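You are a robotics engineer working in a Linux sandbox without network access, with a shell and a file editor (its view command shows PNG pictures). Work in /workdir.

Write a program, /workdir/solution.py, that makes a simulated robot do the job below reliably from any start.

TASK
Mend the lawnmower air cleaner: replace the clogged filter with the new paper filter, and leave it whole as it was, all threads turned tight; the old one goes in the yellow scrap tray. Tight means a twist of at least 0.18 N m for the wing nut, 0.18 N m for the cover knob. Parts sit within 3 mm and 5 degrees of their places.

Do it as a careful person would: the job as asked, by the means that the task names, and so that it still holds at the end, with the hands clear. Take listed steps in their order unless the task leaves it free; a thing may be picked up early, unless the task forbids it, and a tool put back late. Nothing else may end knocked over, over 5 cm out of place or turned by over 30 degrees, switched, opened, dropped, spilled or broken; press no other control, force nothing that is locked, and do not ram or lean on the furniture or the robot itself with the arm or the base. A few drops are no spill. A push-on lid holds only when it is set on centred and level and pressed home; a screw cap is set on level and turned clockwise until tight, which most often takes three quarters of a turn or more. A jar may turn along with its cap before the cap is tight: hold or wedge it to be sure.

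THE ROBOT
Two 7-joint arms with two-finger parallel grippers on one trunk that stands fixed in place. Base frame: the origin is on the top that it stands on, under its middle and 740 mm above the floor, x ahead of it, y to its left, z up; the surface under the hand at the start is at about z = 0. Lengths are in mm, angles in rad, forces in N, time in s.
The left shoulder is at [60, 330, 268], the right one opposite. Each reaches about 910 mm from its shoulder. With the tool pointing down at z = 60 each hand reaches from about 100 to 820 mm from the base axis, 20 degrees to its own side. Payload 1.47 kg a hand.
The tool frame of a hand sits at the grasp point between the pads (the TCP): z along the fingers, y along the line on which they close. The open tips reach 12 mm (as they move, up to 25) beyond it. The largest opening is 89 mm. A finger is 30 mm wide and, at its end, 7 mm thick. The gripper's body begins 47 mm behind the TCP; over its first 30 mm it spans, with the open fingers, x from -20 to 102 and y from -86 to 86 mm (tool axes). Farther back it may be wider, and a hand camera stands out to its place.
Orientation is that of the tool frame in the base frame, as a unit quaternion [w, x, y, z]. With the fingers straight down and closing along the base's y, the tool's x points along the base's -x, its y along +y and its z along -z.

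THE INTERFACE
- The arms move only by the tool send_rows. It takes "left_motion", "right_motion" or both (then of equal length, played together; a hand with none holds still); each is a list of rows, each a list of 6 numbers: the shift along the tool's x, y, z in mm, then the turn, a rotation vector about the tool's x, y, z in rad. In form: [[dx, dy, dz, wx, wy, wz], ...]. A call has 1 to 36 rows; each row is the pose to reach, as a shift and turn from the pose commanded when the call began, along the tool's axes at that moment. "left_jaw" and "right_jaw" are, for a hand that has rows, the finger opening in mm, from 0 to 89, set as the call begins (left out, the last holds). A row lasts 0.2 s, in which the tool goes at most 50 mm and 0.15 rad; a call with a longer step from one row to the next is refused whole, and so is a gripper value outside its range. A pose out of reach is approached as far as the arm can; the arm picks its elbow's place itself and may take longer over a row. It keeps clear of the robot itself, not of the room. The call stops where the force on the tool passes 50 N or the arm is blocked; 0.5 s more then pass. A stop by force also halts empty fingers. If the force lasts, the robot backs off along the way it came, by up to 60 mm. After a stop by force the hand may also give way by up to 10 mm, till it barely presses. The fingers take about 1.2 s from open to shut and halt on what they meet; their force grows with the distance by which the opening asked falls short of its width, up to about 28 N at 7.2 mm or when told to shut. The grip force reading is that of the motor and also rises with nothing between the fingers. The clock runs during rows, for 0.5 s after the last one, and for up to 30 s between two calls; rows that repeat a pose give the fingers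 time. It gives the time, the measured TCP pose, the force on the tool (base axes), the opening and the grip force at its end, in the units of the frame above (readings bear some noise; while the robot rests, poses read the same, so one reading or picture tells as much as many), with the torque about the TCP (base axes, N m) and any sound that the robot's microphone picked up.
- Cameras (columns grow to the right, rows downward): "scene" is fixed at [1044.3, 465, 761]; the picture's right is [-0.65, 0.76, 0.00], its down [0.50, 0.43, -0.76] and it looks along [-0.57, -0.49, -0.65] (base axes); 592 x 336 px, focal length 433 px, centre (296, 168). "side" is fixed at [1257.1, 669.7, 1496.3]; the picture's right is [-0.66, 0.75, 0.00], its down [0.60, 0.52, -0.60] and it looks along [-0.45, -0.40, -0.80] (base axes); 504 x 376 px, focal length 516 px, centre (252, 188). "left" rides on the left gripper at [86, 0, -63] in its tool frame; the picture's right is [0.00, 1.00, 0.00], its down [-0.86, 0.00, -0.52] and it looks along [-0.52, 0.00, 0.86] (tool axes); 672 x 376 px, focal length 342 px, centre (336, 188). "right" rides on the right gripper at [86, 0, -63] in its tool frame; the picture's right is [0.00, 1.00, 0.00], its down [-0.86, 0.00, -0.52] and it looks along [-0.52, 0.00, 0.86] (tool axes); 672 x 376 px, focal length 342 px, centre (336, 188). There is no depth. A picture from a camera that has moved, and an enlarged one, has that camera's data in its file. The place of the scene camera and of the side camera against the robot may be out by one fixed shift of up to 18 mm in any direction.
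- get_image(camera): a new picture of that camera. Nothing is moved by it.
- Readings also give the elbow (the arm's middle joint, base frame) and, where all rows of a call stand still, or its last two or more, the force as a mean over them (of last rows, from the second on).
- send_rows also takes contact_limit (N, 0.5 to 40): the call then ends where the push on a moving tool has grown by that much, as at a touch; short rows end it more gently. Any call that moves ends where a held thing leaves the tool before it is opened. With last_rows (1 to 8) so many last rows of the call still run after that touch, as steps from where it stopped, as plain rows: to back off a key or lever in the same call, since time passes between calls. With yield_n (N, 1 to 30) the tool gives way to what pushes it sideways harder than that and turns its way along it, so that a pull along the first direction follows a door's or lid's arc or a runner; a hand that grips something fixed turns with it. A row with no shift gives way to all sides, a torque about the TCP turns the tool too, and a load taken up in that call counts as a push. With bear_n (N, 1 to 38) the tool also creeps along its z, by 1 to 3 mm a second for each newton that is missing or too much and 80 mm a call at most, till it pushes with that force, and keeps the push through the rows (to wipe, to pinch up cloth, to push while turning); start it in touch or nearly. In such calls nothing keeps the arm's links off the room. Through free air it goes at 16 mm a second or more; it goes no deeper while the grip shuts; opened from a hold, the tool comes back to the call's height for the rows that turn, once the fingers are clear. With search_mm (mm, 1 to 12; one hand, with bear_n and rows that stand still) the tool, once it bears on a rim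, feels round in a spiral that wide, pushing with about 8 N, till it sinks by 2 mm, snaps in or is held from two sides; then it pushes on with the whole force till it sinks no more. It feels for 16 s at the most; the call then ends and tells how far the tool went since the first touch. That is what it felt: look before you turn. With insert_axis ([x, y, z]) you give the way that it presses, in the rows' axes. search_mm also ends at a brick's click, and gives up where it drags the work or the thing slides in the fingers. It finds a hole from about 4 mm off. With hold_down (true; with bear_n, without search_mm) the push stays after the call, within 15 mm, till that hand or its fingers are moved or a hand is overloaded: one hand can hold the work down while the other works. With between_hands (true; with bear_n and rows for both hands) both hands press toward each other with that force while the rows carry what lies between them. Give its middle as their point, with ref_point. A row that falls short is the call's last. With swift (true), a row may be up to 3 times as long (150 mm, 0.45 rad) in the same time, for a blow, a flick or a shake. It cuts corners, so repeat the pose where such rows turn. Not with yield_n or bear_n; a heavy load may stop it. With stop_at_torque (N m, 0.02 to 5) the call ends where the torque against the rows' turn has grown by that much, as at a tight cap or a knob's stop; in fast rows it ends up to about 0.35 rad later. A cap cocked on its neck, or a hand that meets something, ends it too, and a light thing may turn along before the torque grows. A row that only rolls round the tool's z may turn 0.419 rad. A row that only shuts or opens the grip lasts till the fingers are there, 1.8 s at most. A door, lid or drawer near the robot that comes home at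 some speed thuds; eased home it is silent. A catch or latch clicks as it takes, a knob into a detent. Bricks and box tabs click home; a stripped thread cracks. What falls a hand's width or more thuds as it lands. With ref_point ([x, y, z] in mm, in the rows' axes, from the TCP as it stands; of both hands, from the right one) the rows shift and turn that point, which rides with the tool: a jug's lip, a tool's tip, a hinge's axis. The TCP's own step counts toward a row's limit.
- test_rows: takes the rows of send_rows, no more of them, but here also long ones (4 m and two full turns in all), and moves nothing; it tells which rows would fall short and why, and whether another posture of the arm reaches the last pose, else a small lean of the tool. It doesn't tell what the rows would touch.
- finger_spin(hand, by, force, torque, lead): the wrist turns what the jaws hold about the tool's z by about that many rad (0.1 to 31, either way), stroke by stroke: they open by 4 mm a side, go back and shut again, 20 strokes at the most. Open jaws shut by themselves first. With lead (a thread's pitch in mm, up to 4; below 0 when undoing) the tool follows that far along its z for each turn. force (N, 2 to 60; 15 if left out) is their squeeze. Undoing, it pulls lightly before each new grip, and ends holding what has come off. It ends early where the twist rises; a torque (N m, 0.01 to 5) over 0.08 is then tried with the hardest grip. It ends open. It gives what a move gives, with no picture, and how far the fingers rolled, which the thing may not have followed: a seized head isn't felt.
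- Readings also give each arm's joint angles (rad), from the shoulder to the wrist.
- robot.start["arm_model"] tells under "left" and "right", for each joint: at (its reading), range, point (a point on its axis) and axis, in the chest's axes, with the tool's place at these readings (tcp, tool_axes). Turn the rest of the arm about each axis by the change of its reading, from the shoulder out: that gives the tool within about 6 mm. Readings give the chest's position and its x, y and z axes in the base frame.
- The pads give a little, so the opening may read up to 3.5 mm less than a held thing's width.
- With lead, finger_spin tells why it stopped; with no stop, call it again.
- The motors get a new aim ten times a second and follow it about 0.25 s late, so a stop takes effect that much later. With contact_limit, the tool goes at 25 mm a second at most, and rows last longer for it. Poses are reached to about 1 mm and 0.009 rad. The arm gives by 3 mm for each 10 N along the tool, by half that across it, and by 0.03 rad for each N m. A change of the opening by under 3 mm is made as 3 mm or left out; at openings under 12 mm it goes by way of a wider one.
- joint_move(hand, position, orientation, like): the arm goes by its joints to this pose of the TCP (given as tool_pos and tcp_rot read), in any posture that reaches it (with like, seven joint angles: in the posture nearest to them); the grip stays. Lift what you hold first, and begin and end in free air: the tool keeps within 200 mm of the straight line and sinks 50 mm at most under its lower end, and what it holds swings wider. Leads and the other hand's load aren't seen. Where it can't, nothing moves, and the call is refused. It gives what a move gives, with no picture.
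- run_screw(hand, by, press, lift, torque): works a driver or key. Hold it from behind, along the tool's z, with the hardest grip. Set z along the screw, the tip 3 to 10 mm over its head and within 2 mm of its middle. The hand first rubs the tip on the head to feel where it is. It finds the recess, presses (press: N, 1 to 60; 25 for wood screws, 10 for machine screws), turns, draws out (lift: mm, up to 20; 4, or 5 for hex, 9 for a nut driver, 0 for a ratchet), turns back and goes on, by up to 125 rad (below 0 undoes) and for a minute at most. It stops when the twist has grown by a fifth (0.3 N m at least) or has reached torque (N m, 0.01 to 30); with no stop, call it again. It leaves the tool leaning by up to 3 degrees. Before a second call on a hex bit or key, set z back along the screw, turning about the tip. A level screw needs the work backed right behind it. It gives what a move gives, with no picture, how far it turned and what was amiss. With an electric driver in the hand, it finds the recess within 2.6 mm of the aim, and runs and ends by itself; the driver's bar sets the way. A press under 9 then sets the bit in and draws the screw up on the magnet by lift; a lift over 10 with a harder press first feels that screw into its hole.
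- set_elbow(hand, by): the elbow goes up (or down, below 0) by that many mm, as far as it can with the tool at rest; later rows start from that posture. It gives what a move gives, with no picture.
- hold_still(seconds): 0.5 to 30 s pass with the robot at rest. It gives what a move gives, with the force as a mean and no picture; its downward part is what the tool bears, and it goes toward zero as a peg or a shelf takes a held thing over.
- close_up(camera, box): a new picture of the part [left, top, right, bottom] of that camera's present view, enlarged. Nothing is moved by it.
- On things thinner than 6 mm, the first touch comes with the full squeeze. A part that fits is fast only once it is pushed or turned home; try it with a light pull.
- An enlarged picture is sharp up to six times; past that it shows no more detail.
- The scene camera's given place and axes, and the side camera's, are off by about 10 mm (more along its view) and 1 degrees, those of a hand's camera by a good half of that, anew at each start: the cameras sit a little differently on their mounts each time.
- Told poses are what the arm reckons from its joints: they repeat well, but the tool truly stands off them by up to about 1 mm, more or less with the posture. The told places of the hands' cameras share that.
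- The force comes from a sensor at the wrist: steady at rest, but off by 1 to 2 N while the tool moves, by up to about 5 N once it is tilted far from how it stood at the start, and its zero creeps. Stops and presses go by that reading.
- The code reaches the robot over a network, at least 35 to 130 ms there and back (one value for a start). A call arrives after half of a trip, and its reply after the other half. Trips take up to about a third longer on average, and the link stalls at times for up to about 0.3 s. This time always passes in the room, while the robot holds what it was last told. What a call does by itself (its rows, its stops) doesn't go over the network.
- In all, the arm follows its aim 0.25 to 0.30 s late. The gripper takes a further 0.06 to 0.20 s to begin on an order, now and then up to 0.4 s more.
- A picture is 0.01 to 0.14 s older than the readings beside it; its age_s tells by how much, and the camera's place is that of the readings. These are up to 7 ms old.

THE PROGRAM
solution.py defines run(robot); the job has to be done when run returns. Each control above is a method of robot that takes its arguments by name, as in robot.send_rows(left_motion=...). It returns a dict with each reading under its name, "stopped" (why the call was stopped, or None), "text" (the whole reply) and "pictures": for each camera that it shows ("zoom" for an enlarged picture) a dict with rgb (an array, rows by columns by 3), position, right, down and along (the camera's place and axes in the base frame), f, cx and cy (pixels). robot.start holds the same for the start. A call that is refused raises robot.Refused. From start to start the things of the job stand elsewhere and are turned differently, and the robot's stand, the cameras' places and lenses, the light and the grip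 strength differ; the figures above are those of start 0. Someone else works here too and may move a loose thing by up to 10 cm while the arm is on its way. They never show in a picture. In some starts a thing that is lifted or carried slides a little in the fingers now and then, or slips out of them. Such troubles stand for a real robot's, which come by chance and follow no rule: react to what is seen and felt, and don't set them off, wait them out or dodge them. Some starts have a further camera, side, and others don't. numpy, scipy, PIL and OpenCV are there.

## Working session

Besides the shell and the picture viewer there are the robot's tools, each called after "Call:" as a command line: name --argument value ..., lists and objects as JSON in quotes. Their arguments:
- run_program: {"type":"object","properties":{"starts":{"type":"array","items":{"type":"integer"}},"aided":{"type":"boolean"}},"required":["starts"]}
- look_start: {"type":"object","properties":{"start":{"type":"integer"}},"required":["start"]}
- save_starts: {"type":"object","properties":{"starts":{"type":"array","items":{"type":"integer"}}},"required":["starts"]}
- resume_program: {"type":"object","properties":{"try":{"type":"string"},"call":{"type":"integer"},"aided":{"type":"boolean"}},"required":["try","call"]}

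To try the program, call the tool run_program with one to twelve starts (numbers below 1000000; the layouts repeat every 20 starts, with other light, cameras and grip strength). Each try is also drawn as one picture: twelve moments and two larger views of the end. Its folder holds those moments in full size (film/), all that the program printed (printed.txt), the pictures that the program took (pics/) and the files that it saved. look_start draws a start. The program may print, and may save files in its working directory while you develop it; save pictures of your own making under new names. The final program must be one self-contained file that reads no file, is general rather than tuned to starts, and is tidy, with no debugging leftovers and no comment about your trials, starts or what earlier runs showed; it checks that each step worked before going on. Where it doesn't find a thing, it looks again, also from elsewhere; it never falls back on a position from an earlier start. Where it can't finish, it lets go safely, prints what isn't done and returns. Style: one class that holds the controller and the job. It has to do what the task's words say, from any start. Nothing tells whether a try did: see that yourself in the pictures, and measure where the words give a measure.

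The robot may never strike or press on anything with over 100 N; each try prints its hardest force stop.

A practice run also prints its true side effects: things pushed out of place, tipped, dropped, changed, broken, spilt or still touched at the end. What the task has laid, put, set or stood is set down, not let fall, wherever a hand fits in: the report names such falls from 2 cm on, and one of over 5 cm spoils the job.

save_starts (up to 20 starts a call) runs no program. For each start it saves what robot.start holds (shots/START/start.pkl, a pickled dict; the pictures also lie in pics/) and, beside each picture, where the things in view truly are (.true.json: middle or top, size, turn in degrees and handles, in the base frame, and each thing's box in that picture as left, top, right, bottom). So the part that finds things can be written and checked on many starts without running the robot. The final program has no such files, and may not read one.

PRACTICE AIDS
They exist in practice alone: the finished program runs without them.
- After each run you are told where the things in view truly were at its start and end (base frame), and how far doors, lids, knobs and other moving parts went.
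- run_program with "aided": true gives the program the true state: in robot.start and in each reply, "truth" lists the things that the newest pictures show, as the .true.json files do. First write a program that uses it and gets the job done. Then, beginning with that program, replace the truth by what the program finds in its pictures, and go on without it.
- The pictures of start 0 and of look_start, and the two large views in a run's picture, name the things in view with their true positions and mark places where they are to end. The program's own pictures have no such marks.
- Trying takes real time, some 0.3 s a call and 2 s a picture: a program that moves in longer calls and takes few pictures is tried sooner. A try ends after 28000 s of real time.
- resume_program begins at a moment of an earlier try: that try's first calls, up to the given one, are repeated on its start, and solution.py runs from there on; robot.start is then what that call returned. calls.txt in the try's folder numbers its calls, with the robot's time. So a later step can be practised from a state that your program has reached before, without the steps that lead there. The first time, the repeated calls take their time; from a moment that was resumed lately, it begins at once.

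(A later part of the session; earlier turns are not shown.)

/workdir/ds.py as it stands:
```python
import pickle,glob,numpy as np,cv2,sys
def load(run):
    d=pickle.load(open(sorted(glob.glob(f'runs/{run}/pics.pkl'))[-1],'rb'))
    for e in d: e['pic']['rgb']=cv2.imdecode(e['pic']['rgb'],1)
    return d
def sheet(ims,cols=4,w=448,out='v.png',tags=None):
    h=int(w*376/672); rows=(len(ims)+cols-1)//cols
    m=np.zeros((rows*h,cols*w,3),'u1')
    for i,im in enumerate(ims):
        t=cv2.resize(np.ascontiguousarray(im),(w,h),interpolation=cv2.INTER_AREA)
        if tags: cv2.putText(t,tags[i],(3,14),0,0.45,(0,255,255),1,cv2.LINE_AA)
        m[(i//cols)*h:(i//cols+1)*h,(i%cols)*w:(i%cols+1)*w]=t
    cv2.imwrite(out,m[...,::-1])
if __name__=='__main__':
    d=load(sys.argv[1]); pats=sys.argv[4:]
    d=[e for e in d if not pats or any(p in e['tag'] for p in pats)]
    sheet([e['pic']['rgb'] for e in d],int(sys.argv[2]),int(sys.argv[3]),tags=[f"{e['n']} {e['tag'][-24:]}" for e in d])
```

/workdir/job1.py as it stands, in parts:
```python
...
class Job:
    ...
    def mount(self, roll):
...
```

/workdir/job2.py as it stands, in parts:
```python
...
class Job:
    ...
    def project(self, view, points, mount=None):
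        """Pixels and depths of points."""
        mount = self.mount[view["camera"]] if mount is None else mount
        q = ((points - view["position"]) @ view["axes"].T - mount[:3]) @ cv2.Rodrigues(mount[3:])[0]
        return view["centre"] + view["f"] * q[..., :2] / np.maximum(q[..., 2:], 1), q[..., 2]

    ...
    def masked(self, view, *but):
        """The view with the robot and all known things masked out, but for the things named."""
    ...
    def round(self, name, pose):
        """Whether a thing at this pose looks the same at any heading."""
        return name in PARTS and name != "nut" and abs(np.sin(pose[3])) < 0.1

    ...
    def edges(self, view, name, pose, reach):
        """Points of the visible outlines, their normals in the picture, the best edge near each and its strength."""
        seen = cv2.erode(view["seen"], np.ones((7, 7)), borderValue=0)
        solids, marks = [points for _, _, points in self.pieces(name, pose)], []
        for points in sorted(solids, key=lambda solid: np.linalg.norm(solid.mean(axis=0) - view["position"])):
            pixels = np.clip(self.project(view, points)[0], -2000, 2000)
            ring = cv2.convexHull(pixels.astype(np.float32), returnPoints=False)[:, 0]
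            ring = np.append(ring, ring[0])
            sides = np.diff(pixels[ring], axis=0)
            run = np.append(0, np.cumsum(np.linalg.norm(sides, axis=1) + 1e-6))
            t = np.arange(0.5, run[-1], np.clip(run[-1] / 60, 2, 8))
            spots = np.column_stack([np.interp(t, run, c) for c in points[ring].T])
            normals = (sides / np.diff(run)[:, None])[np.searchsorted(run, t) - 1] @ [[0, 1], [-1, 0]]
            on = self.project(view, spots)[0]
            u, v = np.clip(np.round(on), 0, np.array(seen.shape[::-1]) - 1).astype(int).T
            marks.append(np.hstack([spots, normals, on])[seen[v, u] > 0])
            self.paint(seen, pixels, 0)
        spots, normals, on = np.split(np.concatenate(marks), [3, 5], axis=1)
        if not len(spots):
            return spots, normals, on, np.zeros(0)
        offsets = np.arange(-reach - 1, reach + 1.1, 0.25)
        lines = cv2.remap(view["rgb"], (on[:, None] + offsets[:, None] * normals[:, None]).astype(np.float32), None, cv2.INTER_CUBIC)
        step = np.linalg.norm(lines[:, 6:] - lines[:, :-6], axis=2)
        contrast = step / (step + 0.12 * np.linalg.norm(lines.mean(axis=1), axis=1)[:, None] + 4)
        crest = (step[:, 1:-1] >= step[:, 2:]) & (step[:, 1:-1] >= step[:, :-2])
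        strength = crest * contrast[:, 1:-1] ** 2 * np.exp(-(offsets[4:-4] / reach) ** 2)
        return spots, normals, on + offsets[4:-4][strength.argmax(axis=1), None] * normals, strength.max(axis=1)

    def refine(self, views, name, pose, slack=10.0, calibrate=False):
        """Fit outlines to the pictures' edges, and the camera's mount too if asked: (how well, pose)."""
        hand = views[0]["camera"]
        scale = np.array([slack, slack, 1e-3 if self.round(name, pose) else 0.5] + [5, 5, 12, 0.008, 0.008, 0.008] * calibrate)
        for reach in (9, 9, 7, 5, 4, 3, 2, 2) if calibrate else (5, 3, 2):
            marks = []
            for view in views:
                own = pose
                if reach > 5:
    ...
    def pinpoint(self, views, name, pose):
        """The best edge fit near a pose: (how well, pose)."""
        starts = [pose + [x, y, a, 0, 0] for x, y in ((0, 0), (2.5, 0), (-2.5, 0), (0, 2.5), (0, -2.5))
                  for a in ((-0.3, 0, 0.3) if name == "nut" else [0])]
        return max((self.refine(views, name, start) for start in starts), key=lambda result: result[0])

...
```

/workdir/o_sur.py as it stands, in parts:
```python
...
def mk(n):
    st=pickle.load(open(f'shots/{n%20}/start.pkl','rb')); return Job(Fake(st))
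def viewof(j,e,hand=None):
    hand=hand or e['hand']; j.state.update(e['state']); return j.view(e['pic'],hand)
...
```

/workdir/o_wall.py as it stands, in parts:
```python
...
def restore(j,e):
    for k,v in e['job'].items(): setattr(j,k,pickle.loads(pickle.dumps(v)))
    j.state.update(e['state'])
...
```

```bash
cd /workdir && awk '/STEP fit \(.cover/{f=1} f{print; n++} n>70{exit}' runs/070_start505/trace.txt | cut -c1-300
```

```text
STEP fit ('cover',)
322 test_rows fetch/pick/first_in_reach/reaches every row is in reach
323 665.2 send_rows r fetch/pick/hop/travel [509.2 -59.2 227.7] lean 0.01 q [0.9 1.5 0.4] elb [  83. -100.  455.] F [0.4, -0.2, -0.2] Tz 0.01 w 67.2 None   
324 667.5 send_rows r fetch/pick/hop/travel [406.7 -52.4 227. ] lean 0.0 q [ 0.7  1.3 -0.5] elb [  -8. -151.  496.] F [0.5, 0.4, -0.5] Tz 0.0 w 67.2 None   
325 669.8 send_rows r fetch/pick/hop/travel [351.6 -48.7 148. ] lean 0.0 q [ 0.7  1.1 -1. ] elb [ -35. -181.  507.] F [0.4, 0.0, 0.0] Tz 0.01 w 67.2 None   
326 670.7 send_rows r fetch/pick/hop/travel [351.8 -48.5 132.2] lean 0.01 q [ 0.8  1.  -1. ] elb [ -30. -178.  508.] F [0.2, 0.1, -0.3] Tz 0.01 w 67.2 None   
327 get_image fetch/pick/locate/look taken
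   NOTE cover 0.68 0.15 d[-0.8 -1.5] h0/-115.0 tip0.0 z0 | 0.68 0.15 d[-0.8 -1.5] h0/-115.0 tip0.0 z0
   NOTE cover 0.68 0.15 d[-0.8 -1.5] h-0/-115.0 tip0.0 z0 | 0.68 0.15 d[-0.8 -1.5] h-0/-115.0 tip0.0 z0
328 test_rows examine/look_around/first_in_reach/reaches every row is in reach
329 672.4 send_rows r examine/look_around/hop/travel [358.5 -25.5 159.9] lean 0.0 q [ 0.7  1.1 -1. ] elb [ -22. -181.  512.] F [0.4, -0.1, 0.1] Tz 0.03 w 88.8 None   
330 get_image fetch/examine/look_around/look taken
331 test_rows examine/look_around/first_in_reach/reaches every row is in reach
332 675.0 send_rows r examine/look_around/hop/travel [355.9 -41.4 159. ] lean 0.0 q [ 0.9  1.2 -0.2] elb [ -52. -144.  472.] F [0.4, 0.1, -0.4] Tz 0.02 w 88.8 None   
333 677.3 send_rows r examine/look_around/hop/travel [353.6 -57.1 158.7] lean 0.01 q [1.  1.4 0.7] elb [ -69. -113.  426.] F [0.2, 0.3, -0.3] Tz 0.02 w 88.8 None   
334 679.5 send_rows r examine/look_around/hop/travel [351.6 -71.2 159.5] lean 0.0 q [1.1 1.5 1.5] elb [-74. -94. 391.] F [0.1, -0.2, -0.7] Tz 0.02 w 88.8 None   
335 get_image fetch/examine/look_around/look taken
336 test_rows examine/look_around/first_in_reach/reaches every row is in reach
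337 682.1 send_rows r examine/look_around/hop/travel [346.4 -63.6 158.9] lean 0.0 q [1.  1.4 0.5] elb [ -74. -124.  436.] F [0.5, -0.1, -0.2] Tz 0.01 w 88.8 None   
338 684.4 send_rows r examine/look_around/hop/travel [340.4 -56.7 159.7] lean 0.0 q [ 0.8  1.2 -0.4] elb [ -64. -163.  481.] F [0.3, 0.0, -0.3] Tz 0.02 w 88.8 None   
339 686.7 send_rows r examine/look_around/hop/travel [335.4 -50.2 159.8] lean 0.0 q [ 0.6  1.1 -1.3] elb [ -38. -211.  523.] F [0.4, 0.0, -0.5] Tz 0.0 w 88.8 None   
340 689.0 send_rows r examine/look_around/hop/travel [330.  -43.2 160. ] lean 0.0 q [ 0.4  1.  -2.2] elb [  -7. -254.  548.] F [0.3, 0.1, -0.2] Tz 0.01 w 88.8 None   
341 690.1 set_elbow r look_around/hop/travel/mind_elbow [330.2 -43.  159.8] lean 0.0 q [ 0.7  1.1 -2.4] elb [ -43. -208.  519.] F [0.2, 0.2, -0.2] Tz 0.01 w 88.8 None   
342 691.2 send_rows r examine/look_around/hop/travel [328.5 -41.5 159.5] lean 0.0 q [ 0.6  1.  -2.5] elb [ -38. -216.  525.] F [0.5, 0.0, -0.1] Tz 0.02 w 88.8 None   
343 get_image fetch/examine/look_around/look taken
   NOTE cover 0.62 0.13 d[0.4 2.3] h0/-115.0 tip0.0 z0 | 0.62 0.14 d[0.4 2.2] h0/-115.0 tip0.0 z0 | 0.52 0.08 d[-2.8  0.2] h303/-115.0 tip0.2 z0 | 0.52 0.08 d[-0.4  1.3] h293/-115.0 tip0.2 z0 | 0.52 0.08 d[-3.6 -0.6] h48/-115.0 tip0.2 z0 | 0.51 0.09 d[ 0.6 -4. ] h130/-115.0 tip0.2 z0 | 0.51 0.09 d[-
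344 test_rows fetch/pick/first_in_reach/reaches every row is in reach
345 696.9 send_rows r fetch/pick/hop/travel [341.7 -45.  159.8] lean 0.0 q [ 0.8  1.2 -1.7] elb [ -56. -169.  490.] F [0.3, 0.0, -0.2] Tz 0.02 w 68.0 None   
346 699.0 send_rows r fetch/pick/hop/travel [351.6 -48.2 132.4] lean 0.0 q [ 1.   1.2 -1.1] elb [ -57. -133.  459.] F [0.4, 0.0, -0.1] Tz 0.01 w 68.0 None   
347 get_image fetch/pick/locate/look taken
   NOTE cover 0.69 0.15 d[-0.9 -1.2] h0/-115.0 tip0.0 z0 | 0.69 0.16 d[-0.9 -1.2] h0/-115.0 tip0.0 z0
   NOTE cover 0.69 0.16 d[-0.9 -1.2] h0/-115.0 tip0.0 z0 | 0.69 0.15 d[-0.9 -1.2] h0/-115.0 tip0.0 z0
348 700.2 send_rows r fit/fetch/pick/travel [351.6 -48.2 132.8] lean 0.0 q [ 1.   1.2 -1.1] elb [ -57. -134.  459.] F [0.3, 0.0, -0.1] Tz 0.01 w 68.0 None   
349 703.9 send_rows r fit/fetch/pick/slide [351.4 -47.1  88.7] lean 0.0 q [ 1.1  1.1 -1.2] elb [ -48. -122.  451.] F [0.2, 0.2, -0.2] Tz 0.01 w 68.0 None   
350 706.0 send_rows r fetch/pick/shut/jaws [351.5 -47.1  88.7] lean 0.0 q [ 1.1  1.1 -1.2] elb [ -48. -122.  451.] F [0.4, 0.0, 0.0] Tz 0.02 w 48.0 None   
351 707.3 send_rows r pick/lift/<genexpr>/slide [351.6 -47.6  99.3] lean 0.0 q [ 1.   1.1 -1.2] elb [ -52. -123.  451.] F [-0.2, 0.0, 0.5] Tz 0.0 w 48.0 cover  in-hand [-2.  0. 58.] tilt 0 yaw -116.0  
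352 708.6 send_rows r fetch/set_down/hop/travel [370.3 -38.5 113.5] lean 0.0 q [ 1.   1.2 -1.3] elb [ -33. -122.  460.] F [0.3, 0.0, -1.0] Tz 0.0 w 48.0 cover  in-hand [-2.  0. 59.] tilt 0 yaw -109.0  
353 711.7 send_rows r fit/fetch/set_down/slide [370.3 -38.7  99.3] lean 0.0 q [ 1.   1.1 -1.3] elb [ -30. -120.  459.] F [0.4, 0.2, 0.2] Tz 0.0 w 48.0 cover  in-hand [-2.  0. 58.] tilt 0 yaw -109.0 stopped in row 12 (right hand): the force on the tool changed by as much as was asked; the commanded p
354 713.0 send_rows r fit/fetch/set_down/jaws [370.3 -38.7  99.3] lean 0.0 q [ 1.   1.1 -1.3] elb [ -30. -120.  459.] F [0.3, 0.1, -0.1] Tz 0.02 w 68.4 cover  in-hand [-2.  0. 58.] tilt 0 yaw -109.0  
355 714.6 send_rows r fit/fetch/set_down/travel [370.3 -39.5 177.5] lean 0.0 q [ 0.9  1.3 -1.2] elb [ -41. -140.  473.] F [0.4, 0.2, -0.4] Tz 0.01 w 68.4 None   
356 get_image fetch/set_down/locate/look taken
   NOTE cover 0.69 0.17 d[-0.6 -3.2] h8/-109.0 tip0.0 z0 | 0.69 0.17 d[-0.6 -3.2] h8/-109.0 tip0.0 z0
357 test_rows fetch/pick/first_in_reach/reaches every row is in reach
358 716.8 send_rows r fetch/pick/hop/travel [369.2 -43.8 133.2] lean 0.0 q [ 0.9  1.2 -1.3] elb [ -37. -131.  467.] F [0.4, 0.1, -0.4] Tz 0.03 w 68.4 None   
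359 get_image fetch/pick/locate/look taken
   NOTE cover 0.69 0.15 d[-0.1 -2.3] h8/-109.0 tip0.0 z0 | 0.69 0.15 d[-0.2 -2.3] h8/-109.0 tip0.0 z0
   NOTE cover 0.68 0.16 d[-0.1 -2.3] h-0/-109.0 tip0.0 z0 | 0.68 0.16 d[-0.1 -2.3] h-0/-109.0 tip0.0 z0
360 test_rows examine/look_around/first_in_reach/reaches every row is in reach
361 718.5 send_rows r examine/look_around/hop/travel [375.  -21.8 159.7] lean 0.0 q [ 0.9  1.2 -1.2] elb [ -32. -131.  469.] F [0.2, 0.1, -0.4] Tz 0.01 w 88.8 None   
362 get_image fetch/examine/look_around/look taken
363 test_rows examine/look_around/first_in_reach/reaches every row is in reach
364 721.1 send_rows r examine/look_around/hop/travel [373.5 -37.7 160.2] lean 0.0 q [ 1.   1.4 -0.3] elb [ -47. -104.  429.] F [0.3, 0.0, -0.2] Tz 0.01 w 88.8 None   
365 723.5 send_rows r examine/look_around/hop/travel [371.4 -53.9 159.5] lean 0.0 q [1.1 1.5 0.6] elb [-53. -91. 404.] F [0.3, 0.3, -0.3] Tz 0.01 w 88.8 None   
366 725.5 send_rows r examine/look_around/hop/travel [369.8 -67.2 160.2] lean 0.0 q [1.1 1.5 1.5] elb [-55. -91. 402.] F [0.3, 0.2, -0.5] Tz 0.01 w 88.8 None   
367 get_image fetch/examine/look_around/look taken
368 test_rows examine/look_around/first_in_reach/reaches every row is in reach
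369 728.1 send_rows r examine/look_around/hop/travel [364.5 -60.6 160. ] lean 0.0 q [1.  1.3 0.5] elb [ -55. -119.  445.] F [0.5, 0.3, -0.3] Tz 0.01 w 88.8 None   
370 730.4 send_rows r examine/look_around/hop/travel [358.8 -53.5 159.7] lean 0.01 q [ 0.8  1.2 -0.4] elb [ -42. -161.  491.] F [0.3, 0.2, -0.3] Tz 0.01 w 88.8 None   
371 732.7 send_rows r examine/look_around/hop/travel [353.5 -46.7 159.8] lean 0.0 q [ 0.6  1.  -1.3] elb [ -15. -211.  530.] F [0.3, 0.2, -0.5] Tz 0.02 w 88.8 None   
372 735.0 send_rows r examine/look_around/hop/travel [348.2 -39.1 159.7] lean 0.0 q [ 0.4  0.9 -2.2] elb [  19. -257.  554.] F [0.5, 0.0, -0.2] Tz 0.02 w 88.8 None   
373 736.2 set_elbow r look_around/hop/travel/mind_elbow [348.  -39.1 159.6] lean 0.0 q [ 0.7  1.1 -2.4] elb [ -27. -198.  521.] F [0.4, 0.1, -0.5] Tz 0.01 w 88.8 None   
374 737.3 send_rows r examine/look_around/hop/travel [347.  -38.8 159.5] lean 0.0 q [ 0.6  1.  -2.6] elb [ -20. -209.  528.] F [0.4, 0.0, -0.3] Tz 0.0 w 88.8 None   
375 get_image fetch/examine/look_around/look taken
   NOTE cover 0.62 0.14 d[ 0.9 -1.8] h0/-109.0 tip0.0 z0 | 0.62 0.14 d[ 0.9 -1.8] h0/-109.0 tip0.0 z0 | 0.52 0.09 d[ 0.5 -5.3] h106/-109.0 tip0.2 z0 | 0.52 0.09 d[-0.1 -0.7] h299/-109.0 tip0.2 z0 | 0.52 0.10 d[ 0.7 -5.8] h102/-109.0 tip0.2 z0 | 0.52 0.08 d[-3.2 -0.4] h302/-109.0 tip0.2 z0 | 0.51 0.0
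376 test_rows fetch/pick/first_in_reach/reaches every row is in reach
377 743.2 send_rows r fetch/pick/hop/travel [361.9 -41.2 159.4] lean 0.0 q [ 0.8  1.2 -1.8] elb [ -34. -162.  495.] F [0.4, 0.1, -0.3] Tz 0.02 w 68.0 None   
378 745.1 send_rows r fetch/pick/hop/travel [370.9 -43.4 132.8] lean 0.0 q [ 0.9  1.2 -1.3] elb [ -34. -130.  467.] F [0.2, 0.1, -0.2] Tz 0.02 w 68.0 None   
379 get_image fetch/pick/locate/look taken
   NOTE cover 0.69 0.14 d[-0.1 -2.4] h0/-109.0 tip0.0 z0 | 0.69 0.14 d[-0.1 -2.4] h0/-109.0 tip0.0 z0
   NOTE cover 0.69 0.14 d[-0.1 -2.4] h-0/-109.0 tip0.0 z0 | 0.69 0.14 d[-0.1 -2.4] h-0/-109.0 tip0.0 z0
380 746.3 send_rows r fit/fetch/pick/travel [370.9 -43.3 133.3] lean 0.0 q [ 0.9  1.2 -1.3] elb [ -35. -130.  467.] F [0.4, 0.0, -0.1] Tz 0.02 w 68.0 None   
```

```bash
cd /workdir && python - <<'EOF'
import ds,numpy as np
d=ds.load('070_start505')
ims=[e['pic']['rgb'] for e in d if e['n'] in(327,335,356,379)]
ims+= [e['pic']['rgb'] for e in d if e['tag'] in('start scene','start side')]
ds.sheet(ims,2,672)
e=[e for e in d if e['n']==327][0]
print(e['job']['wall'],e['job']['places'],e['job']['mount'])
EOF
awk '$1>=50&&$1<=70' runs/070_start505/trace.txt | cut -c1-170; grep -n "NOTE wall\|NOTE leaf\|NOTE calib" runs/070_start505/trace.txt | cut -c1-300
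```

```text
(array([ 0.00676202, -0.99997714]), np.float64(484.92275907077)) {'leaflet': array([ 696.55044747, -342.22049533,   -3.31483058,    0.        ,
          0.        ]), 'carburettor': array([607.22130493, -64.92258879,   3.50382008,   0.        ,
         0.        ]), 'tray': array([ 818.2112802 , -108.13874458,    3.1383596 ,    0.        ,
          0.        ]), 'knob': array([ 429.08113669, -139.41861409,   -0.52576925,    0.        ,
          0.        ]), 'cover': array([ 3.51433208e+02, -4.77698880e+01,  7.41549730e-06,  0.00000000e+00,
        0.00000000e+00]), 'old filter': array([ 816.17444012, -111.22062025,   -3.14128319,    0.        ,
          4.        ])} {'scene': array([0., 0., 0., 0., 0., 0.]), 'right': array([-3.90275472e-01, -2.16012920e+00,  7.56231638e+00,  1.66611255e-02,
       -2.49159947e-03, -6.92423526e-03]), 'left': array([ 6.03804555e+00,  4.10446669e+00, -6.79071096e+00, -5.19099334e-03,
        9.08545451e-03,  6.85211926e-04]), 'side': array([0., 0., 0., 0., 0., 0.])}
50 123.7 send_rows r remove/fetch/unscrew [604.4 -64.3 184.1] lean 0.0 q [1.1 1.6 1.8] elb [180. -91. 399.] F [-0.1, 0.3, 0.0] Tz 0.0 w 48.0 None   
51 124.9 send_rows r fetch/unscrew/shut/jaws [604.3 -64.6 184. ] lean 0.0 q [1.1 1.6 1.7] elb [181. -92. 399.] F [-1.3, 0.2, 0.2] Tz -0.02 w 34.0 None   
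52 128.9 send_rows r remove/fetch/unscrew [603.8 -63.8 184.5] lean 0.0 q [ 0.5  1.2 -2.6] elb [ 193. -166.  478.] F [0.1, 2.7, -2.6] Tz 0.04 w 34.0 knob  in-hand [-1.  0.
53 133.2 send_rows r remove/fetch/unscrew [604.7 -63.9 185.2] lean 0.0 q [1.1 1.6 1.8] elb [181. -92. 399.] F [0.0, 0.2, -0.2] Tz -0.01 w 48.0 None   
54 134.7 send_rows r fetch/unscrew/shut/jaws [604.4 -64.2 185. ] lean 0.0 q [1.1 1.6 1.8] elb [181. -92. 400.] F [-2.2, 0.5, 0.3] Tz -0.01 w 33.6 None   
55 138.6 send_rows r remove/fetch/unscrew [604.2 -63.9 185.6] lean 0.0 q [ 0.5  1.2 -2.6] elb [ 193. -167.  479.] F [-0.4, 2.6, -3.2] Tz 0.0 w 33.6 knob  in-hand [-1.  0.
56 143.0 send_rows r remove/fetch/unscrew [604.9 -64.5 185.8] lean 0.0 q [1.1 1.6 1.8] elb [180. -92. 400.] F [0.2, 0.0, -0.2] Tz -0.01 w 47.6 None   
57 144.2 send_rows r fetch/unscrew/shut/jaws [604.5 -64.4 185.9] lean 0.0 q [1.1 1.6 1.8] elb [180. -92. 400.] F [-2.4, 1.3, 0.3] Tz -0.01 w 32.8 None   
58 148.1 send_rows r remove/fetch/unscrew [604.5 -64.3 187.4] lean 0.0 q [ 0.5  1.2 -2.6] elb [ 194. -169.  479.] F [-1.1, 2.7, -0.1] Tz 0.0 w 32.8 knob  in-hand [-0.  0.
59 150.0 send_rows r remove/fetch/unscrew/slide [604.4 -64.4 194.8] lean 0.0 q [ 0.5  1.3 -2.6] elb [ 193. -169.  480.] F [0.1, 0.0, -0.4] Tz 0.0 w 32.8 knob  in-hand [-0
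60 151.9 send_rows r unscrew/lift/<genexpr>/slide [605.2 -65.  205.1] lean 0.0 q [ 0.5  1.3 -2.6] elb [ 193. -171.  482.] F [0.1, 0.2, -0.3] Tz -0.01 w 32.8 knob  in-hand
61 152.8 send_rows r fetch/unscrew/lift/travel [605.1 -65.1 209.5] lean 0.0 q [ 0.5  1.3 -2.6] elb [ 193. -172.  482.] F [0.1, 0.0, -0.4] Tz -0.01 w 32.8 knob  in-hand [ 
62 155.3 send_rows r remove/set_down/hop/travel [ 462.6 -126.   221.1] lean 0.0 q [-0.1  1.1 -2.1] elb [ 108. -341.  562.] F [0.4, 0.0, -0.3] Tz -0.01 w 32.8 knob  in-han
63 156.3 set_elbow r set_down/hop/travel/mind_elbow [ 463.1 -126.2  221.2] lean 0.0 q [-0.1  1.1 -2.1] elb [ 108. -340.  562.] F [0.2, 0.2, -0.4] Tz 0.0 w 32.8 knob  in-h
64 157.3 set_elbow r set_down/hop/travel/mind_elbow [ 463.  -126.2  221.2] lean 0.0 q [-0.1  1.1 -2.1] elb [ 108. -340.  562.] F [0.2, 0.1, -0.4] Tz -0.01 w 32.8 knob  in
65 158.3 set_elbow r set_down/hop/travel/mind_elbow [ 463.  -126.2  221.2] lean 0.0 q [-0.1  1.1 -2.1] elb [ 108. -340.  562.] F [0.2, 0.1, -0.6] Tz -0.01 w 32.8 knob  in
66 160.2 send_rows r remove/set_down/hop/travel [ 444.7 -134.   220.2] lean 0.01 q [-0.2  1.1 -2. ] elb [  99. -364.  561.] F [0.2, 0.1, -0.3] Tz 0.0 w 32.8 knob  in-hand
67 161.9 send_rows r remove/set_down/hop/travel [550.7 -88.8 221.8] lean 0.0 q [ 0.4  1.2 -2.5] elb [ 144. -205.  525.] F [0.1, 0.0, 0.0] Tz 0.01 w 32.8 knob  in-hand [-0
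68 162.8 send_rows r recover/recover/jaws [549.9 -88.4 221.5] lean 0.0 q [ 0.4  1.2 -2.5] elb [ 144. -205.  525.] F [-0.1, 0.0, -0.2] Tz 0.0 w 32.8 knob  in-hand [ 0.  0.
69 164.3 set_elbow r set_down/hop/travel/mind_elbow [550.1 -88.5 221.8] lean 0.0 q [ 0.6  1.3 -2.7] elb [ 130. -156.  499.] F [0.0, 0.2, -0.3] Tz 0.0 w 32.8 knob  in-hand
70 166.6 send_rows r recover/set_down/hop/travel [409.8 -60.1 209.9] lean 0.0 q [ 0.5  1.2 -2.6] elb [  15. -200.  532.] F [0.0, -0.3, -0.5] Tz 0.01 w 32.8 knob  in-hand 
12:   NOTE leaflet 1.22 6.00 d[ 695.5 -340.9] h-191/None tip0.0 z0
13:   NOTE wall (array([-0.0343542 , -0.99940972]), np.float64(468.83392716689167))
32:   NOTE calibration 0.00 0.24 d[-0.4 -0.3] h20/-160.0 tip0.0 z0 | 0.00 0.23 d[-0.9 -0.4] h20/-160.0 tip0.0 z0 | 0.00 0.23 d[-0.1 -1.2] h20/-160.0 tip0.0 z0 | 0.00 0.22 d[-0.1 -0.9] h20/-160.0 tip0.0 z0
33:   NOTE leaflet 1.12 6.00 d[ -7.4 -24.2] h-190/170.0 tip0.0 z0
34:   NOTE wall (array([ 0.00676202, -0.99997714]), np.float64(484.92275907077))
```

View /workdir/v.png

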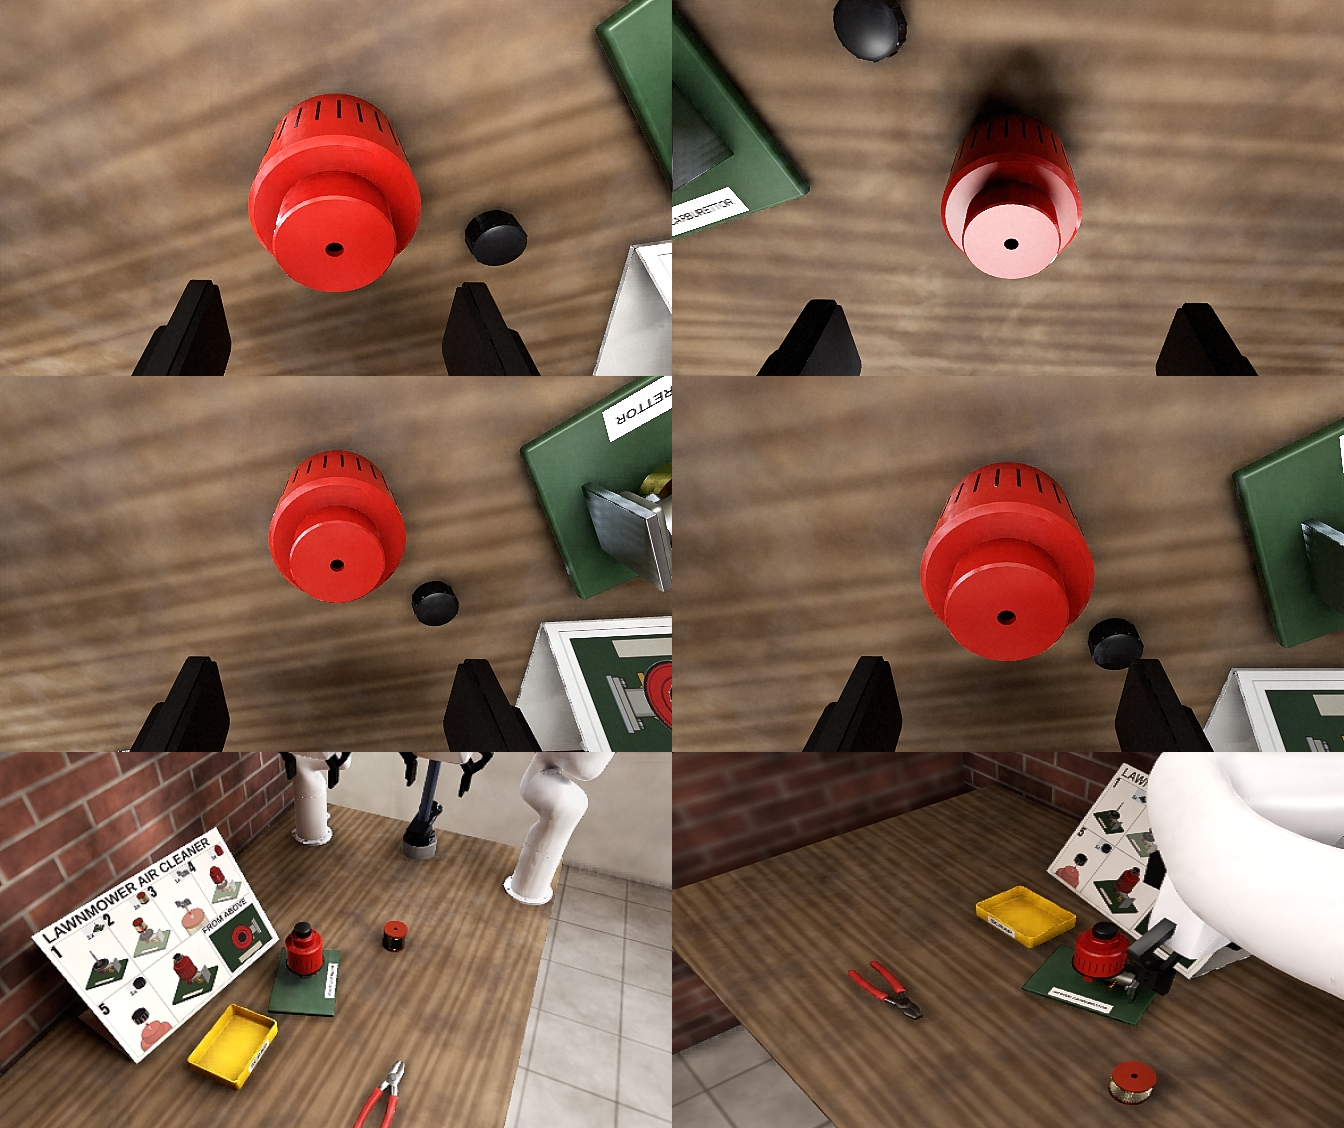

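```bash
cd /workdir && cat > t_e1.py <<'EOF'
from o_wall import *
r=sys.argv[1]; d=ds.load(r); j=mk(int(r.split('start')[1])); ims=[]
name=sys.argv[2]
for n in map(int,sys.argv[3:]):
    e=[e for e in d if e['n']==n][-1]; restore(j,e); v=j.masked(viewof(j,e),name)
    print(n,e['pic']['f'],e['pic']['cx'],e['pic']['cy'])
    pose=j.places[name]; q,pose=j.pinpoint([v],name,pose); print(q,pose,e['truth'][name]['centre'])
    spots,normals,px,s=j.edges(v,name,pose,2)
    on=j.project(v,spots)[0]; miss=((on-px)*normals).sum(1)
    print('n',len(s),'strength',s.mean().round(2),'miss',np.percentile(miss,[10,50,90]).round(1))
    Z=3; c=on.mean(0); x0,y0=int(c[0]-110),int(max(0,c[1]-110))
    im=cv2.resize(e['pic']['rgb'][y0:y0+220,x0:x0+220],None,fx=Z,fy=Z,interpolation=cv2.INTER_CUBIC)
    for p,w in zip(on,s): cv2.circle(im,tuple(((p-(x0,y0)+0.5)*Z).astype(int)),1,(0,255,0) if w>0.15 else (0,255,255),-1)
    ims.append(im)
ds.sheet(ims,2,660)
EOF
python t_e1.py 070_start505 cover 327 379; grep -h "NOTE calib" runs/0{64,65,67,70}_*/trace.txt | awk '{print $4}' | sort | uniq -c
```

```text
327 342.5 336.0 188.0
0.14972844294670326 [ 3.50360301e+02 -5.13895672e+01 -1.21756741e-06  0.00000000e+00
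  0.00000000e+00] [351.0, -50.0, 41.0]
n 218 strength 0.22 miss [-1.5  0.2  2. ]
379 342.5 336.0 188.0
0.14009640621714292 [ 3.70139722e+02 -4.35270528e+01 -3.98310898e-06  0.00000000e+00
  0.00000000e+00] [370.0, -41.0, 41.0]
n 220 strength 0.21 miss [-1.5  0.2  2. ]
      1 0.24
      2 0.25
      3 0.27
      1 0.28
      4 0.29
      4 0.30
      3 0.31
      4 0.32
      1 0.33
      1 0.35
      1 0.36
      1 0.37
      1 0.39
```

View /workdir/v.png

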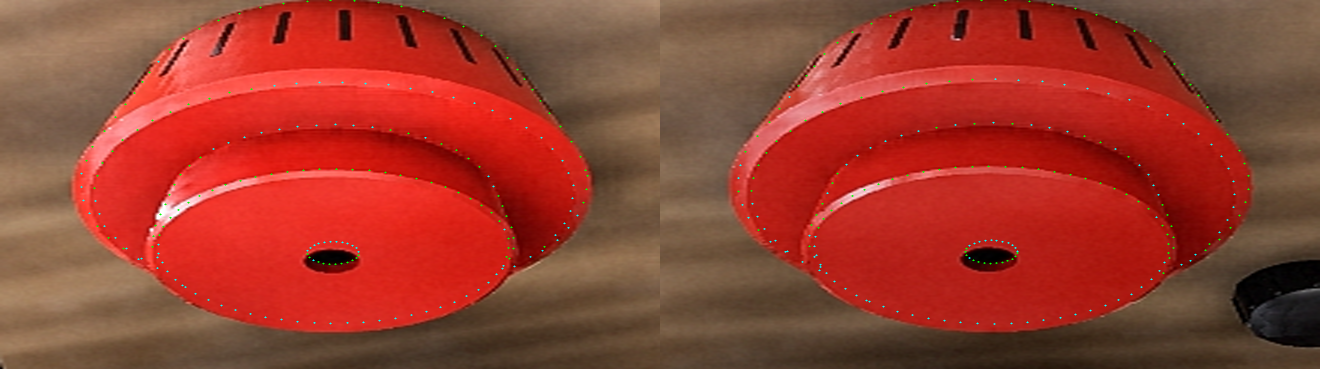

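```bash
cd /workdir && cat > t_e2.py <<'EOF'
from o_wall import *
np.set_printoptions(precision=4,suppress=True,linewidth=150)
ims=[]
for r in sys.argv[1:]:
    d=ds.load(r); j=mk(int(r.split('start')[1]))
    es=[e for e in d if 'calibrate' in e['tag']][-4:]
    k=[i for i,e in enumerate(d) if e is es[-1]][0]
    print(r,'rough',es[0]['job']['places']['carburettor'],'after',d[k+1]['job']['places']['carburettor'],es[0]['truth']['carburettor']['centre'],es[0]['truth']['carburettor']['yaw'])
    restore(j,d[k+1]); j.held=None; print(j.hand,j.mount[j.hand])
    for e in es:
        v=j.masked(viewof(j,e),'carburettor'); pose=j.places['carburettor']
        spots,normals,px,s=j.edges(v,'carburettor',pose,2); on=j.project(v,spots)[0]
        im=cv2.resize(e['pic']['rgb'],None,fx=2,fy=2,interpolation=cv2.INTER_CUBIC)
        for p,w in zip(on,s): cv2.circle(im,tuple(((p+0.5)*2).astype(int)),2,(0,255,0) if w>0.15 else (0,255,255),-1)
        ims.append(im)
ds.sheet(ims[:4],2,900)
EOF
python t_e2.py 070_start505 067_start505
```

```text
070_start505 rough [613.0625 -61.1215   0.3627   0.       0.    ] after [604.8265 -64.7978   3.4935   0.       0.    ] [605.0, -64.0, 84.0] -160.0
right [-0.3903 -2.1601  7.5623  0.0167 -0.0025 -0.0069]
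067_start505 rough [590.1602 -58.4842   0.3535   0.       0.    ] after [605.174  -64.5695   3.4866   0.       0.    ] [605.0, -64.0, 84.0] -160.0
right [-0.3319 -6.1597  9.6613  0.0077 -0.0015 -0.005 ]
```

View /workdir/v.png

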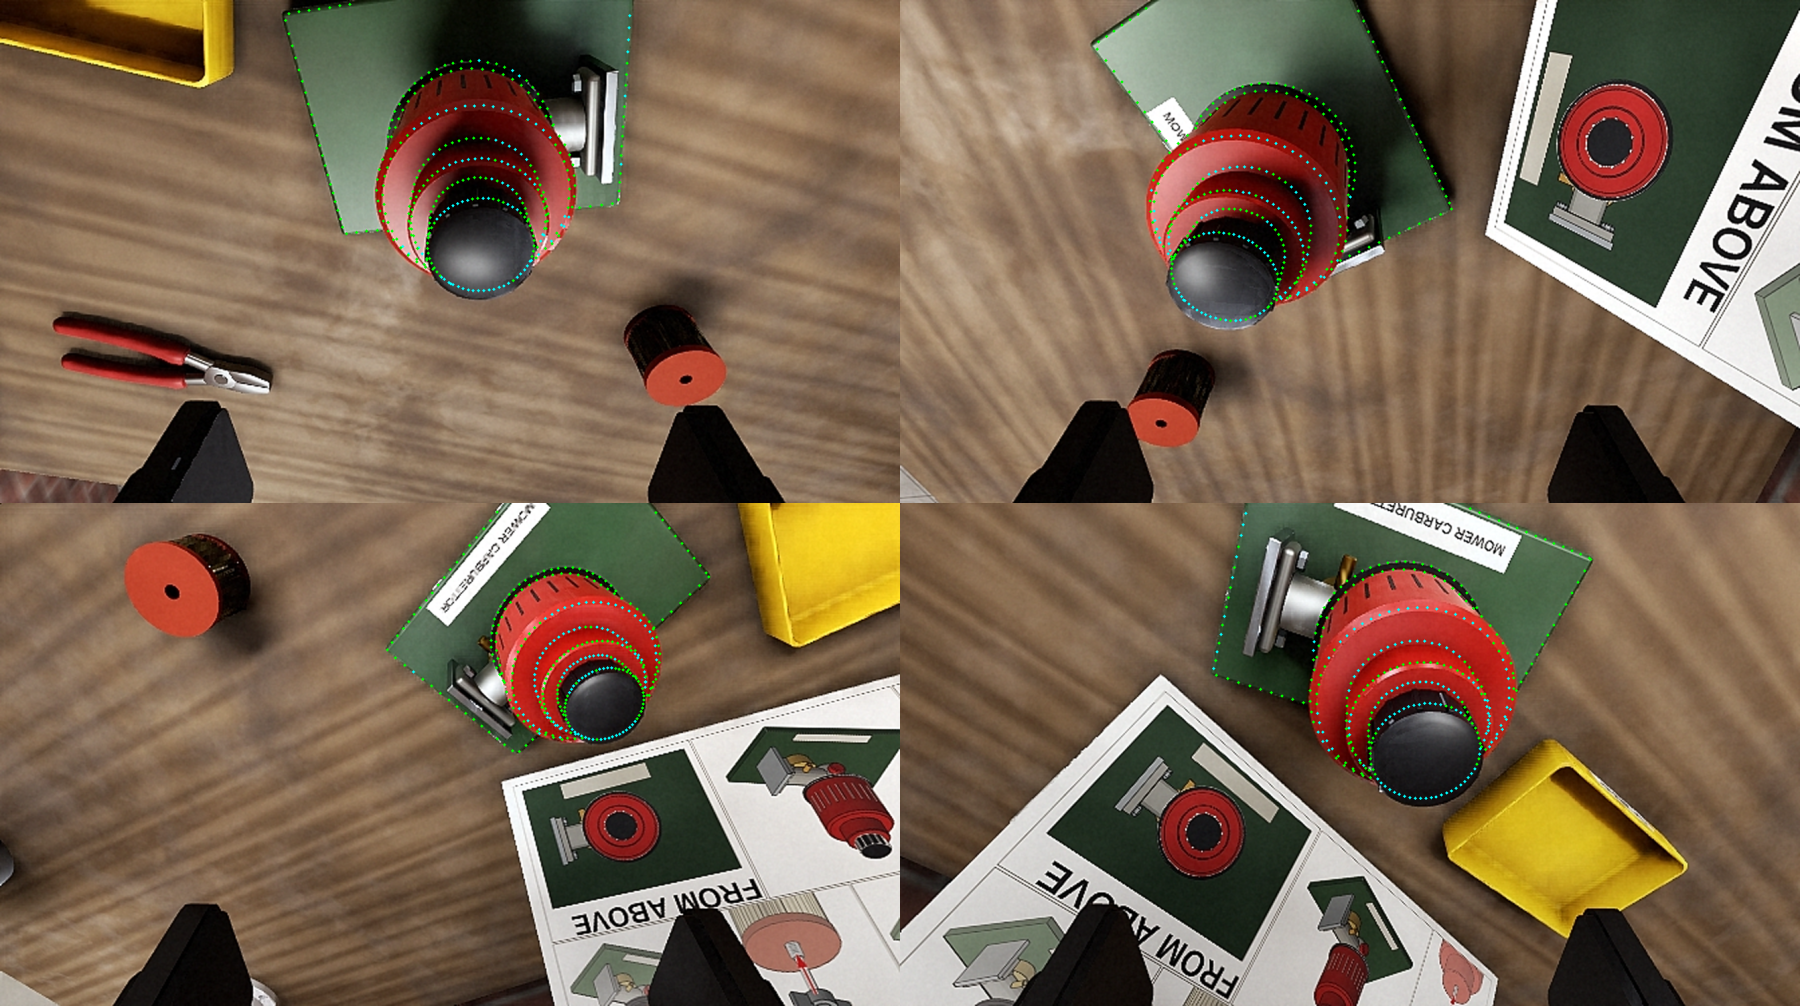

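```bash
cd /workdir && ls runs/*/pics.pkl | cut -d/ -f2 | cut -d_ -f1 | sort | uniq -c | tail -25 | tr '\n' ' '; cat > t_cal.py <<'EOF'
from o_wall import *
import multiprocessing as mp
np.set_printoptions(precision=3,suppress=True,linewidth=170)
cv2.setNumThreads(1)
STARTS=[(0,0,0),(0,6,0),(0,-6,0),(6,0,0),(-6,0,0),(0,0,9),(0,0,-9)]
def one(r):
    d=ds.load(r); j=mk(int(r.split('start')[1]))
    es=[e for e in d if 'calibrate' in e['tag']][:4]
    if len(es)<4: return r,None
    restore(j,es[0]); j.held=None; j.unsure={}; j.astray=None
    rough=j.places['carburettor'].copy(); h=j.hand
    masked=[j.masked(viewof(j,e),'carburettor') for e in es]; out=[]; t0=time.process_time()
    for s in STARTS:
        j.mount[h]=np.array([*s,0,0,0],float)
        q,p=j.refine(masked,'carburettor',rough,calibrate=True)
        out.append((q,np.linalg.norm(p[:2]-es[0]['truth']['carburettor']['centre'][:2]),*j.mount[h]))
    return r,np.array(out),time.process_time()-t0
if __name__=='__main__':
    runs=[r[5:] for r in sorted(glob.glob('runs/060_*')+glob.glob('runs/06[457]_*')+glob.glob('runs/070_*'))]
    res=[]
    with mp.Pool(2) as P:
        for x in P.imap(one,runs):
            if x[1] is None: continue
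            r,o,t=x; b=o[:,0].argmax(); res.append(x)
            print(r,o[:,0],'best',b,'dmount',(o[b,2:5]-o[0,2:5]).round(1),o[b,2:5].round(1),round(t),flush=True)
    pickle.dump(res,open('cal.pkl','wb'))
EOF
OMP_NUM_THREADS=1 OPENBLAS_NUM_THREADS=1 timeout 570 python t_cal.py
```

```text
      1 042       1 043       1 044       1 045       1 046       1 047       1 048       1 049       4 050       1 051       1 052       1 053       6 054       6 055       1 057      12 058       2 059      12 060       1 063      12 064       8 065       3 067       1 068       1 069       4 070 060_start111 [0.281 0.284 0.282 0.283 0.28  0.281 0.282] best 1 dmount [-0.  0. -0.] [ 2.6 -0.8  4.9] 7
060_start304 [0.289 0.288 0.288 0.287 0.289 0.287 0.289] best 0 dmount [0. 0. 0.] [ 3.5 -4.5 -0.9] 7
060_start307 [0.329 0.328 0.327 0.329 0.328 0.327 0.329] best 0 dmount [0. 0. 0.] [  1.5  -0.6 -11.3] 7
060_start308 [0.305 0.153 0.306 0.154 0.304 0.305 0.152] best 2 dmount [ 0. -0.  0.] [-1.3 -5.2  8.6] 7
060_start310 [0.324 0.324 0.325 0.324 0.325 0.323 0.323] best 2 dmount [ 0. -0.  0.] [ 2.6  2.6 -0.1] 7
060_start312 [0.261 0.259 0.26  0.26  0.26  0.26  0.259] best 0 dmount [0. 0. 0.] [-1.9 -4.6 -3.2] 7
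060_start315 [0.279 0.28  0.279 0.28  0.278 0.28  0.278] best 3 dmount [-0.  -0.1 -0. ] [-0.7  1.5  6.2] 7
060_start316 [0.134 0.128 0.28  0.135 0.134 0.282 0.131] best 5 dmount [ 0.1 -8.8  8.9] [-2.7  3.9 21.2] 7
060_start319 [0.296 0.296 0.296 0.295 0.296 0.297 0.297] best 5 dmount [0. 0. 0.] [1.4 5.6 6.2] 7
060_start322 [0.248 0.249 0.247 0.248 0.248 0.249 0.141] best 1 dmount [-0.   0.1 -0. ] [ 4.6 -6.1  1.5] 7
060_start325 [0.315 0.315 0.317 0.314 0.316 0.315 0.316] best 2 dmount [0. 0. 0.] [ 1.6  1.4 -4.3] 7
060_start328 [0.291 0.29  0.293 0.29  0.292 0.292 0.292] best 2 dmount [-0.  0.  0.] [7.4 0.4 3.1] 7
064_start400 [0.352 0.351 0.351 0.352 0.352 0.352 0.352] best 5 dmount [-0. -0.  0.] [-0.8  0.8 -5.5] 7
064_start401 [0.277 0.279 0.275 0.278 0.277 0.278 0.276] best 1 dmount [-0. -0.  0.] [  5.1  -3.7 -10.2] 7
064_start402 [0.316 0.315 0.316 0.316 0.315 0.315 0.316] best 3 dmount [ 0. -0.  0.] [ -4.4  -0.8 -15.4] 7
064_start403 [0.332 0.332 0.332 0.332 0.334 0.333 0.333] best 4 dmount [-0.  0.  0.] [-0.8 -0.  -7.3] 7
064_start404 [0.33  0.331 0.332 0.331 0.331 0.331 0.331] best 2 dmount [ 0. -0. -0.] [-1.7  2.2 -1.5] 7
064_start405 [0.282 0.282 0.283 0.282 0.283 0.283 0.282] best 2 dmount [-0. -0.  0.] [ -1.9  -2.  -12.5] 7
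064_start406 [0.333 0.332 0.333 0.332 0.332 0.331 0.333] best 6 dmount [0. 0. 0.] [-8.3  3.3  2.9] 7
064_start407 [0.355 0.355 0.355 0.355 0.355 0.355 0.354] best 3 dmount [ 0. -0. -0.] [-0.1  0.4  5.5] 7
064_start408 [0.312 0.312 0.311 0.313 0.312 0.312 0.313] best 3 dmount [0. 0. 0.] [0.2 2.5 3.5] 7
064_start409 [0.314 0.315 0.317 0.314 0.315 0.313 0.315] best 2 dmount [ 0.  0. -0.] [2.4 3.4 6.8] 7
064_start410 [0.321 0.198 0.321 0.325 0.321 0.321 0.132] best 3 dmount [-0.  0. -0.] [ 2.3 -2.3 10.6] 7
064_start411 [0.329 0.329 0.329 0.328 0.329 0.328 0.329] best 4 dmount [0. 0. 0.] [-2.2  1.9  6.1] 7
065_start412 [0.263 0.263 0.263 0.263 0.263 0.263 0.262] best 2 dmount [ 0.1 -0.   0. ] [-2.7  2.9  2.8] 8
065_start413 [0.273 0.273 0.271 0.272 0.276 0.272 0.273] best 4 dmount [-0.1  0.  -0. ] [ 8.2 -1.3 -6.6] 7
065_start414 [0.322 0.322 0.323 0.323 0.321 0.322 0.322] best 3 dmount [-0.  -0.  -0.1] [-2.2 -0.9 -0.3] 7
065_start415 [0.266 0.266 0.267 0.268 0.268 0.267 0.267] best 3 dmount [-0. -0. -0.] [  2.   -5.3 -15.3] 7
065_start416 [0.288 0.288 0.289 0.287 0.289 0.288 0.286] best 4 dmount [ 0. -0.  0.] [-2.  -6.5 -1.2] 7
065_start417 [0.338 0.338 0.336 0.339 0.337 0.338 0.337] best 3 dmount [ 0. -0. -0.] [0.6 1.2 1.9] 7
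065_start418 [0.326 0.325 0.324 0.325 0.325 0.326 0.323] best 5 dmount [0. 0. 0.] [ 0.4  6.4 -2.4] 7
065_start419 [0.338 0.338 0.338 0.339 0.339 0.339 0.34 ] best 6 dmount [-0. -0.  0.] [-0.9 -6.1 -1.1] 7
067_start501 [0.31  0.314 0.312 0.311 0.313 0.312 0.311] best 1 dmount [-0.  0. -0.] [-7.6  7.7  7.4] 7
067_start502 [0.242 0.242 0.241 0.243 0.243 0.243 0.244] best 6 dmount [ 0.  0. -0.] [-1.1  1.6  6.3] 7
067_start505 [0.294 0.295 0.306 0.296 0.308 0.301 0.306] best 4 dmount [ 0.4  0.2 -0.9] [-0.4 -6.1  9.9] 7
070_start426 [0.373 0.374 0.374 0.374 0.375 0.375 0.375] best 5 dmount [-0. -0. -0.] [ 1.9 -1.6 -7.7] 7
070_start439 [0.303 0.17  0.302 0.302 0.302 0.302 0.135] best 0 dmount [0. 0. 0.] [-3.4  2.1 11.3] 8
070_start502 [0.243 0.244 0.243 0.242 0.245 0.243 0.242] best 4 dmount [-0.1  0.   0. ] [-1.5  1.9  6.6] 7
070_start505 [0.218 0.152 0.35  0.191 0.211 0.351 0.146] best 5 dmount [-0.4 -4.2  2.7] [-0.8 -6.4 10.3] 8
```

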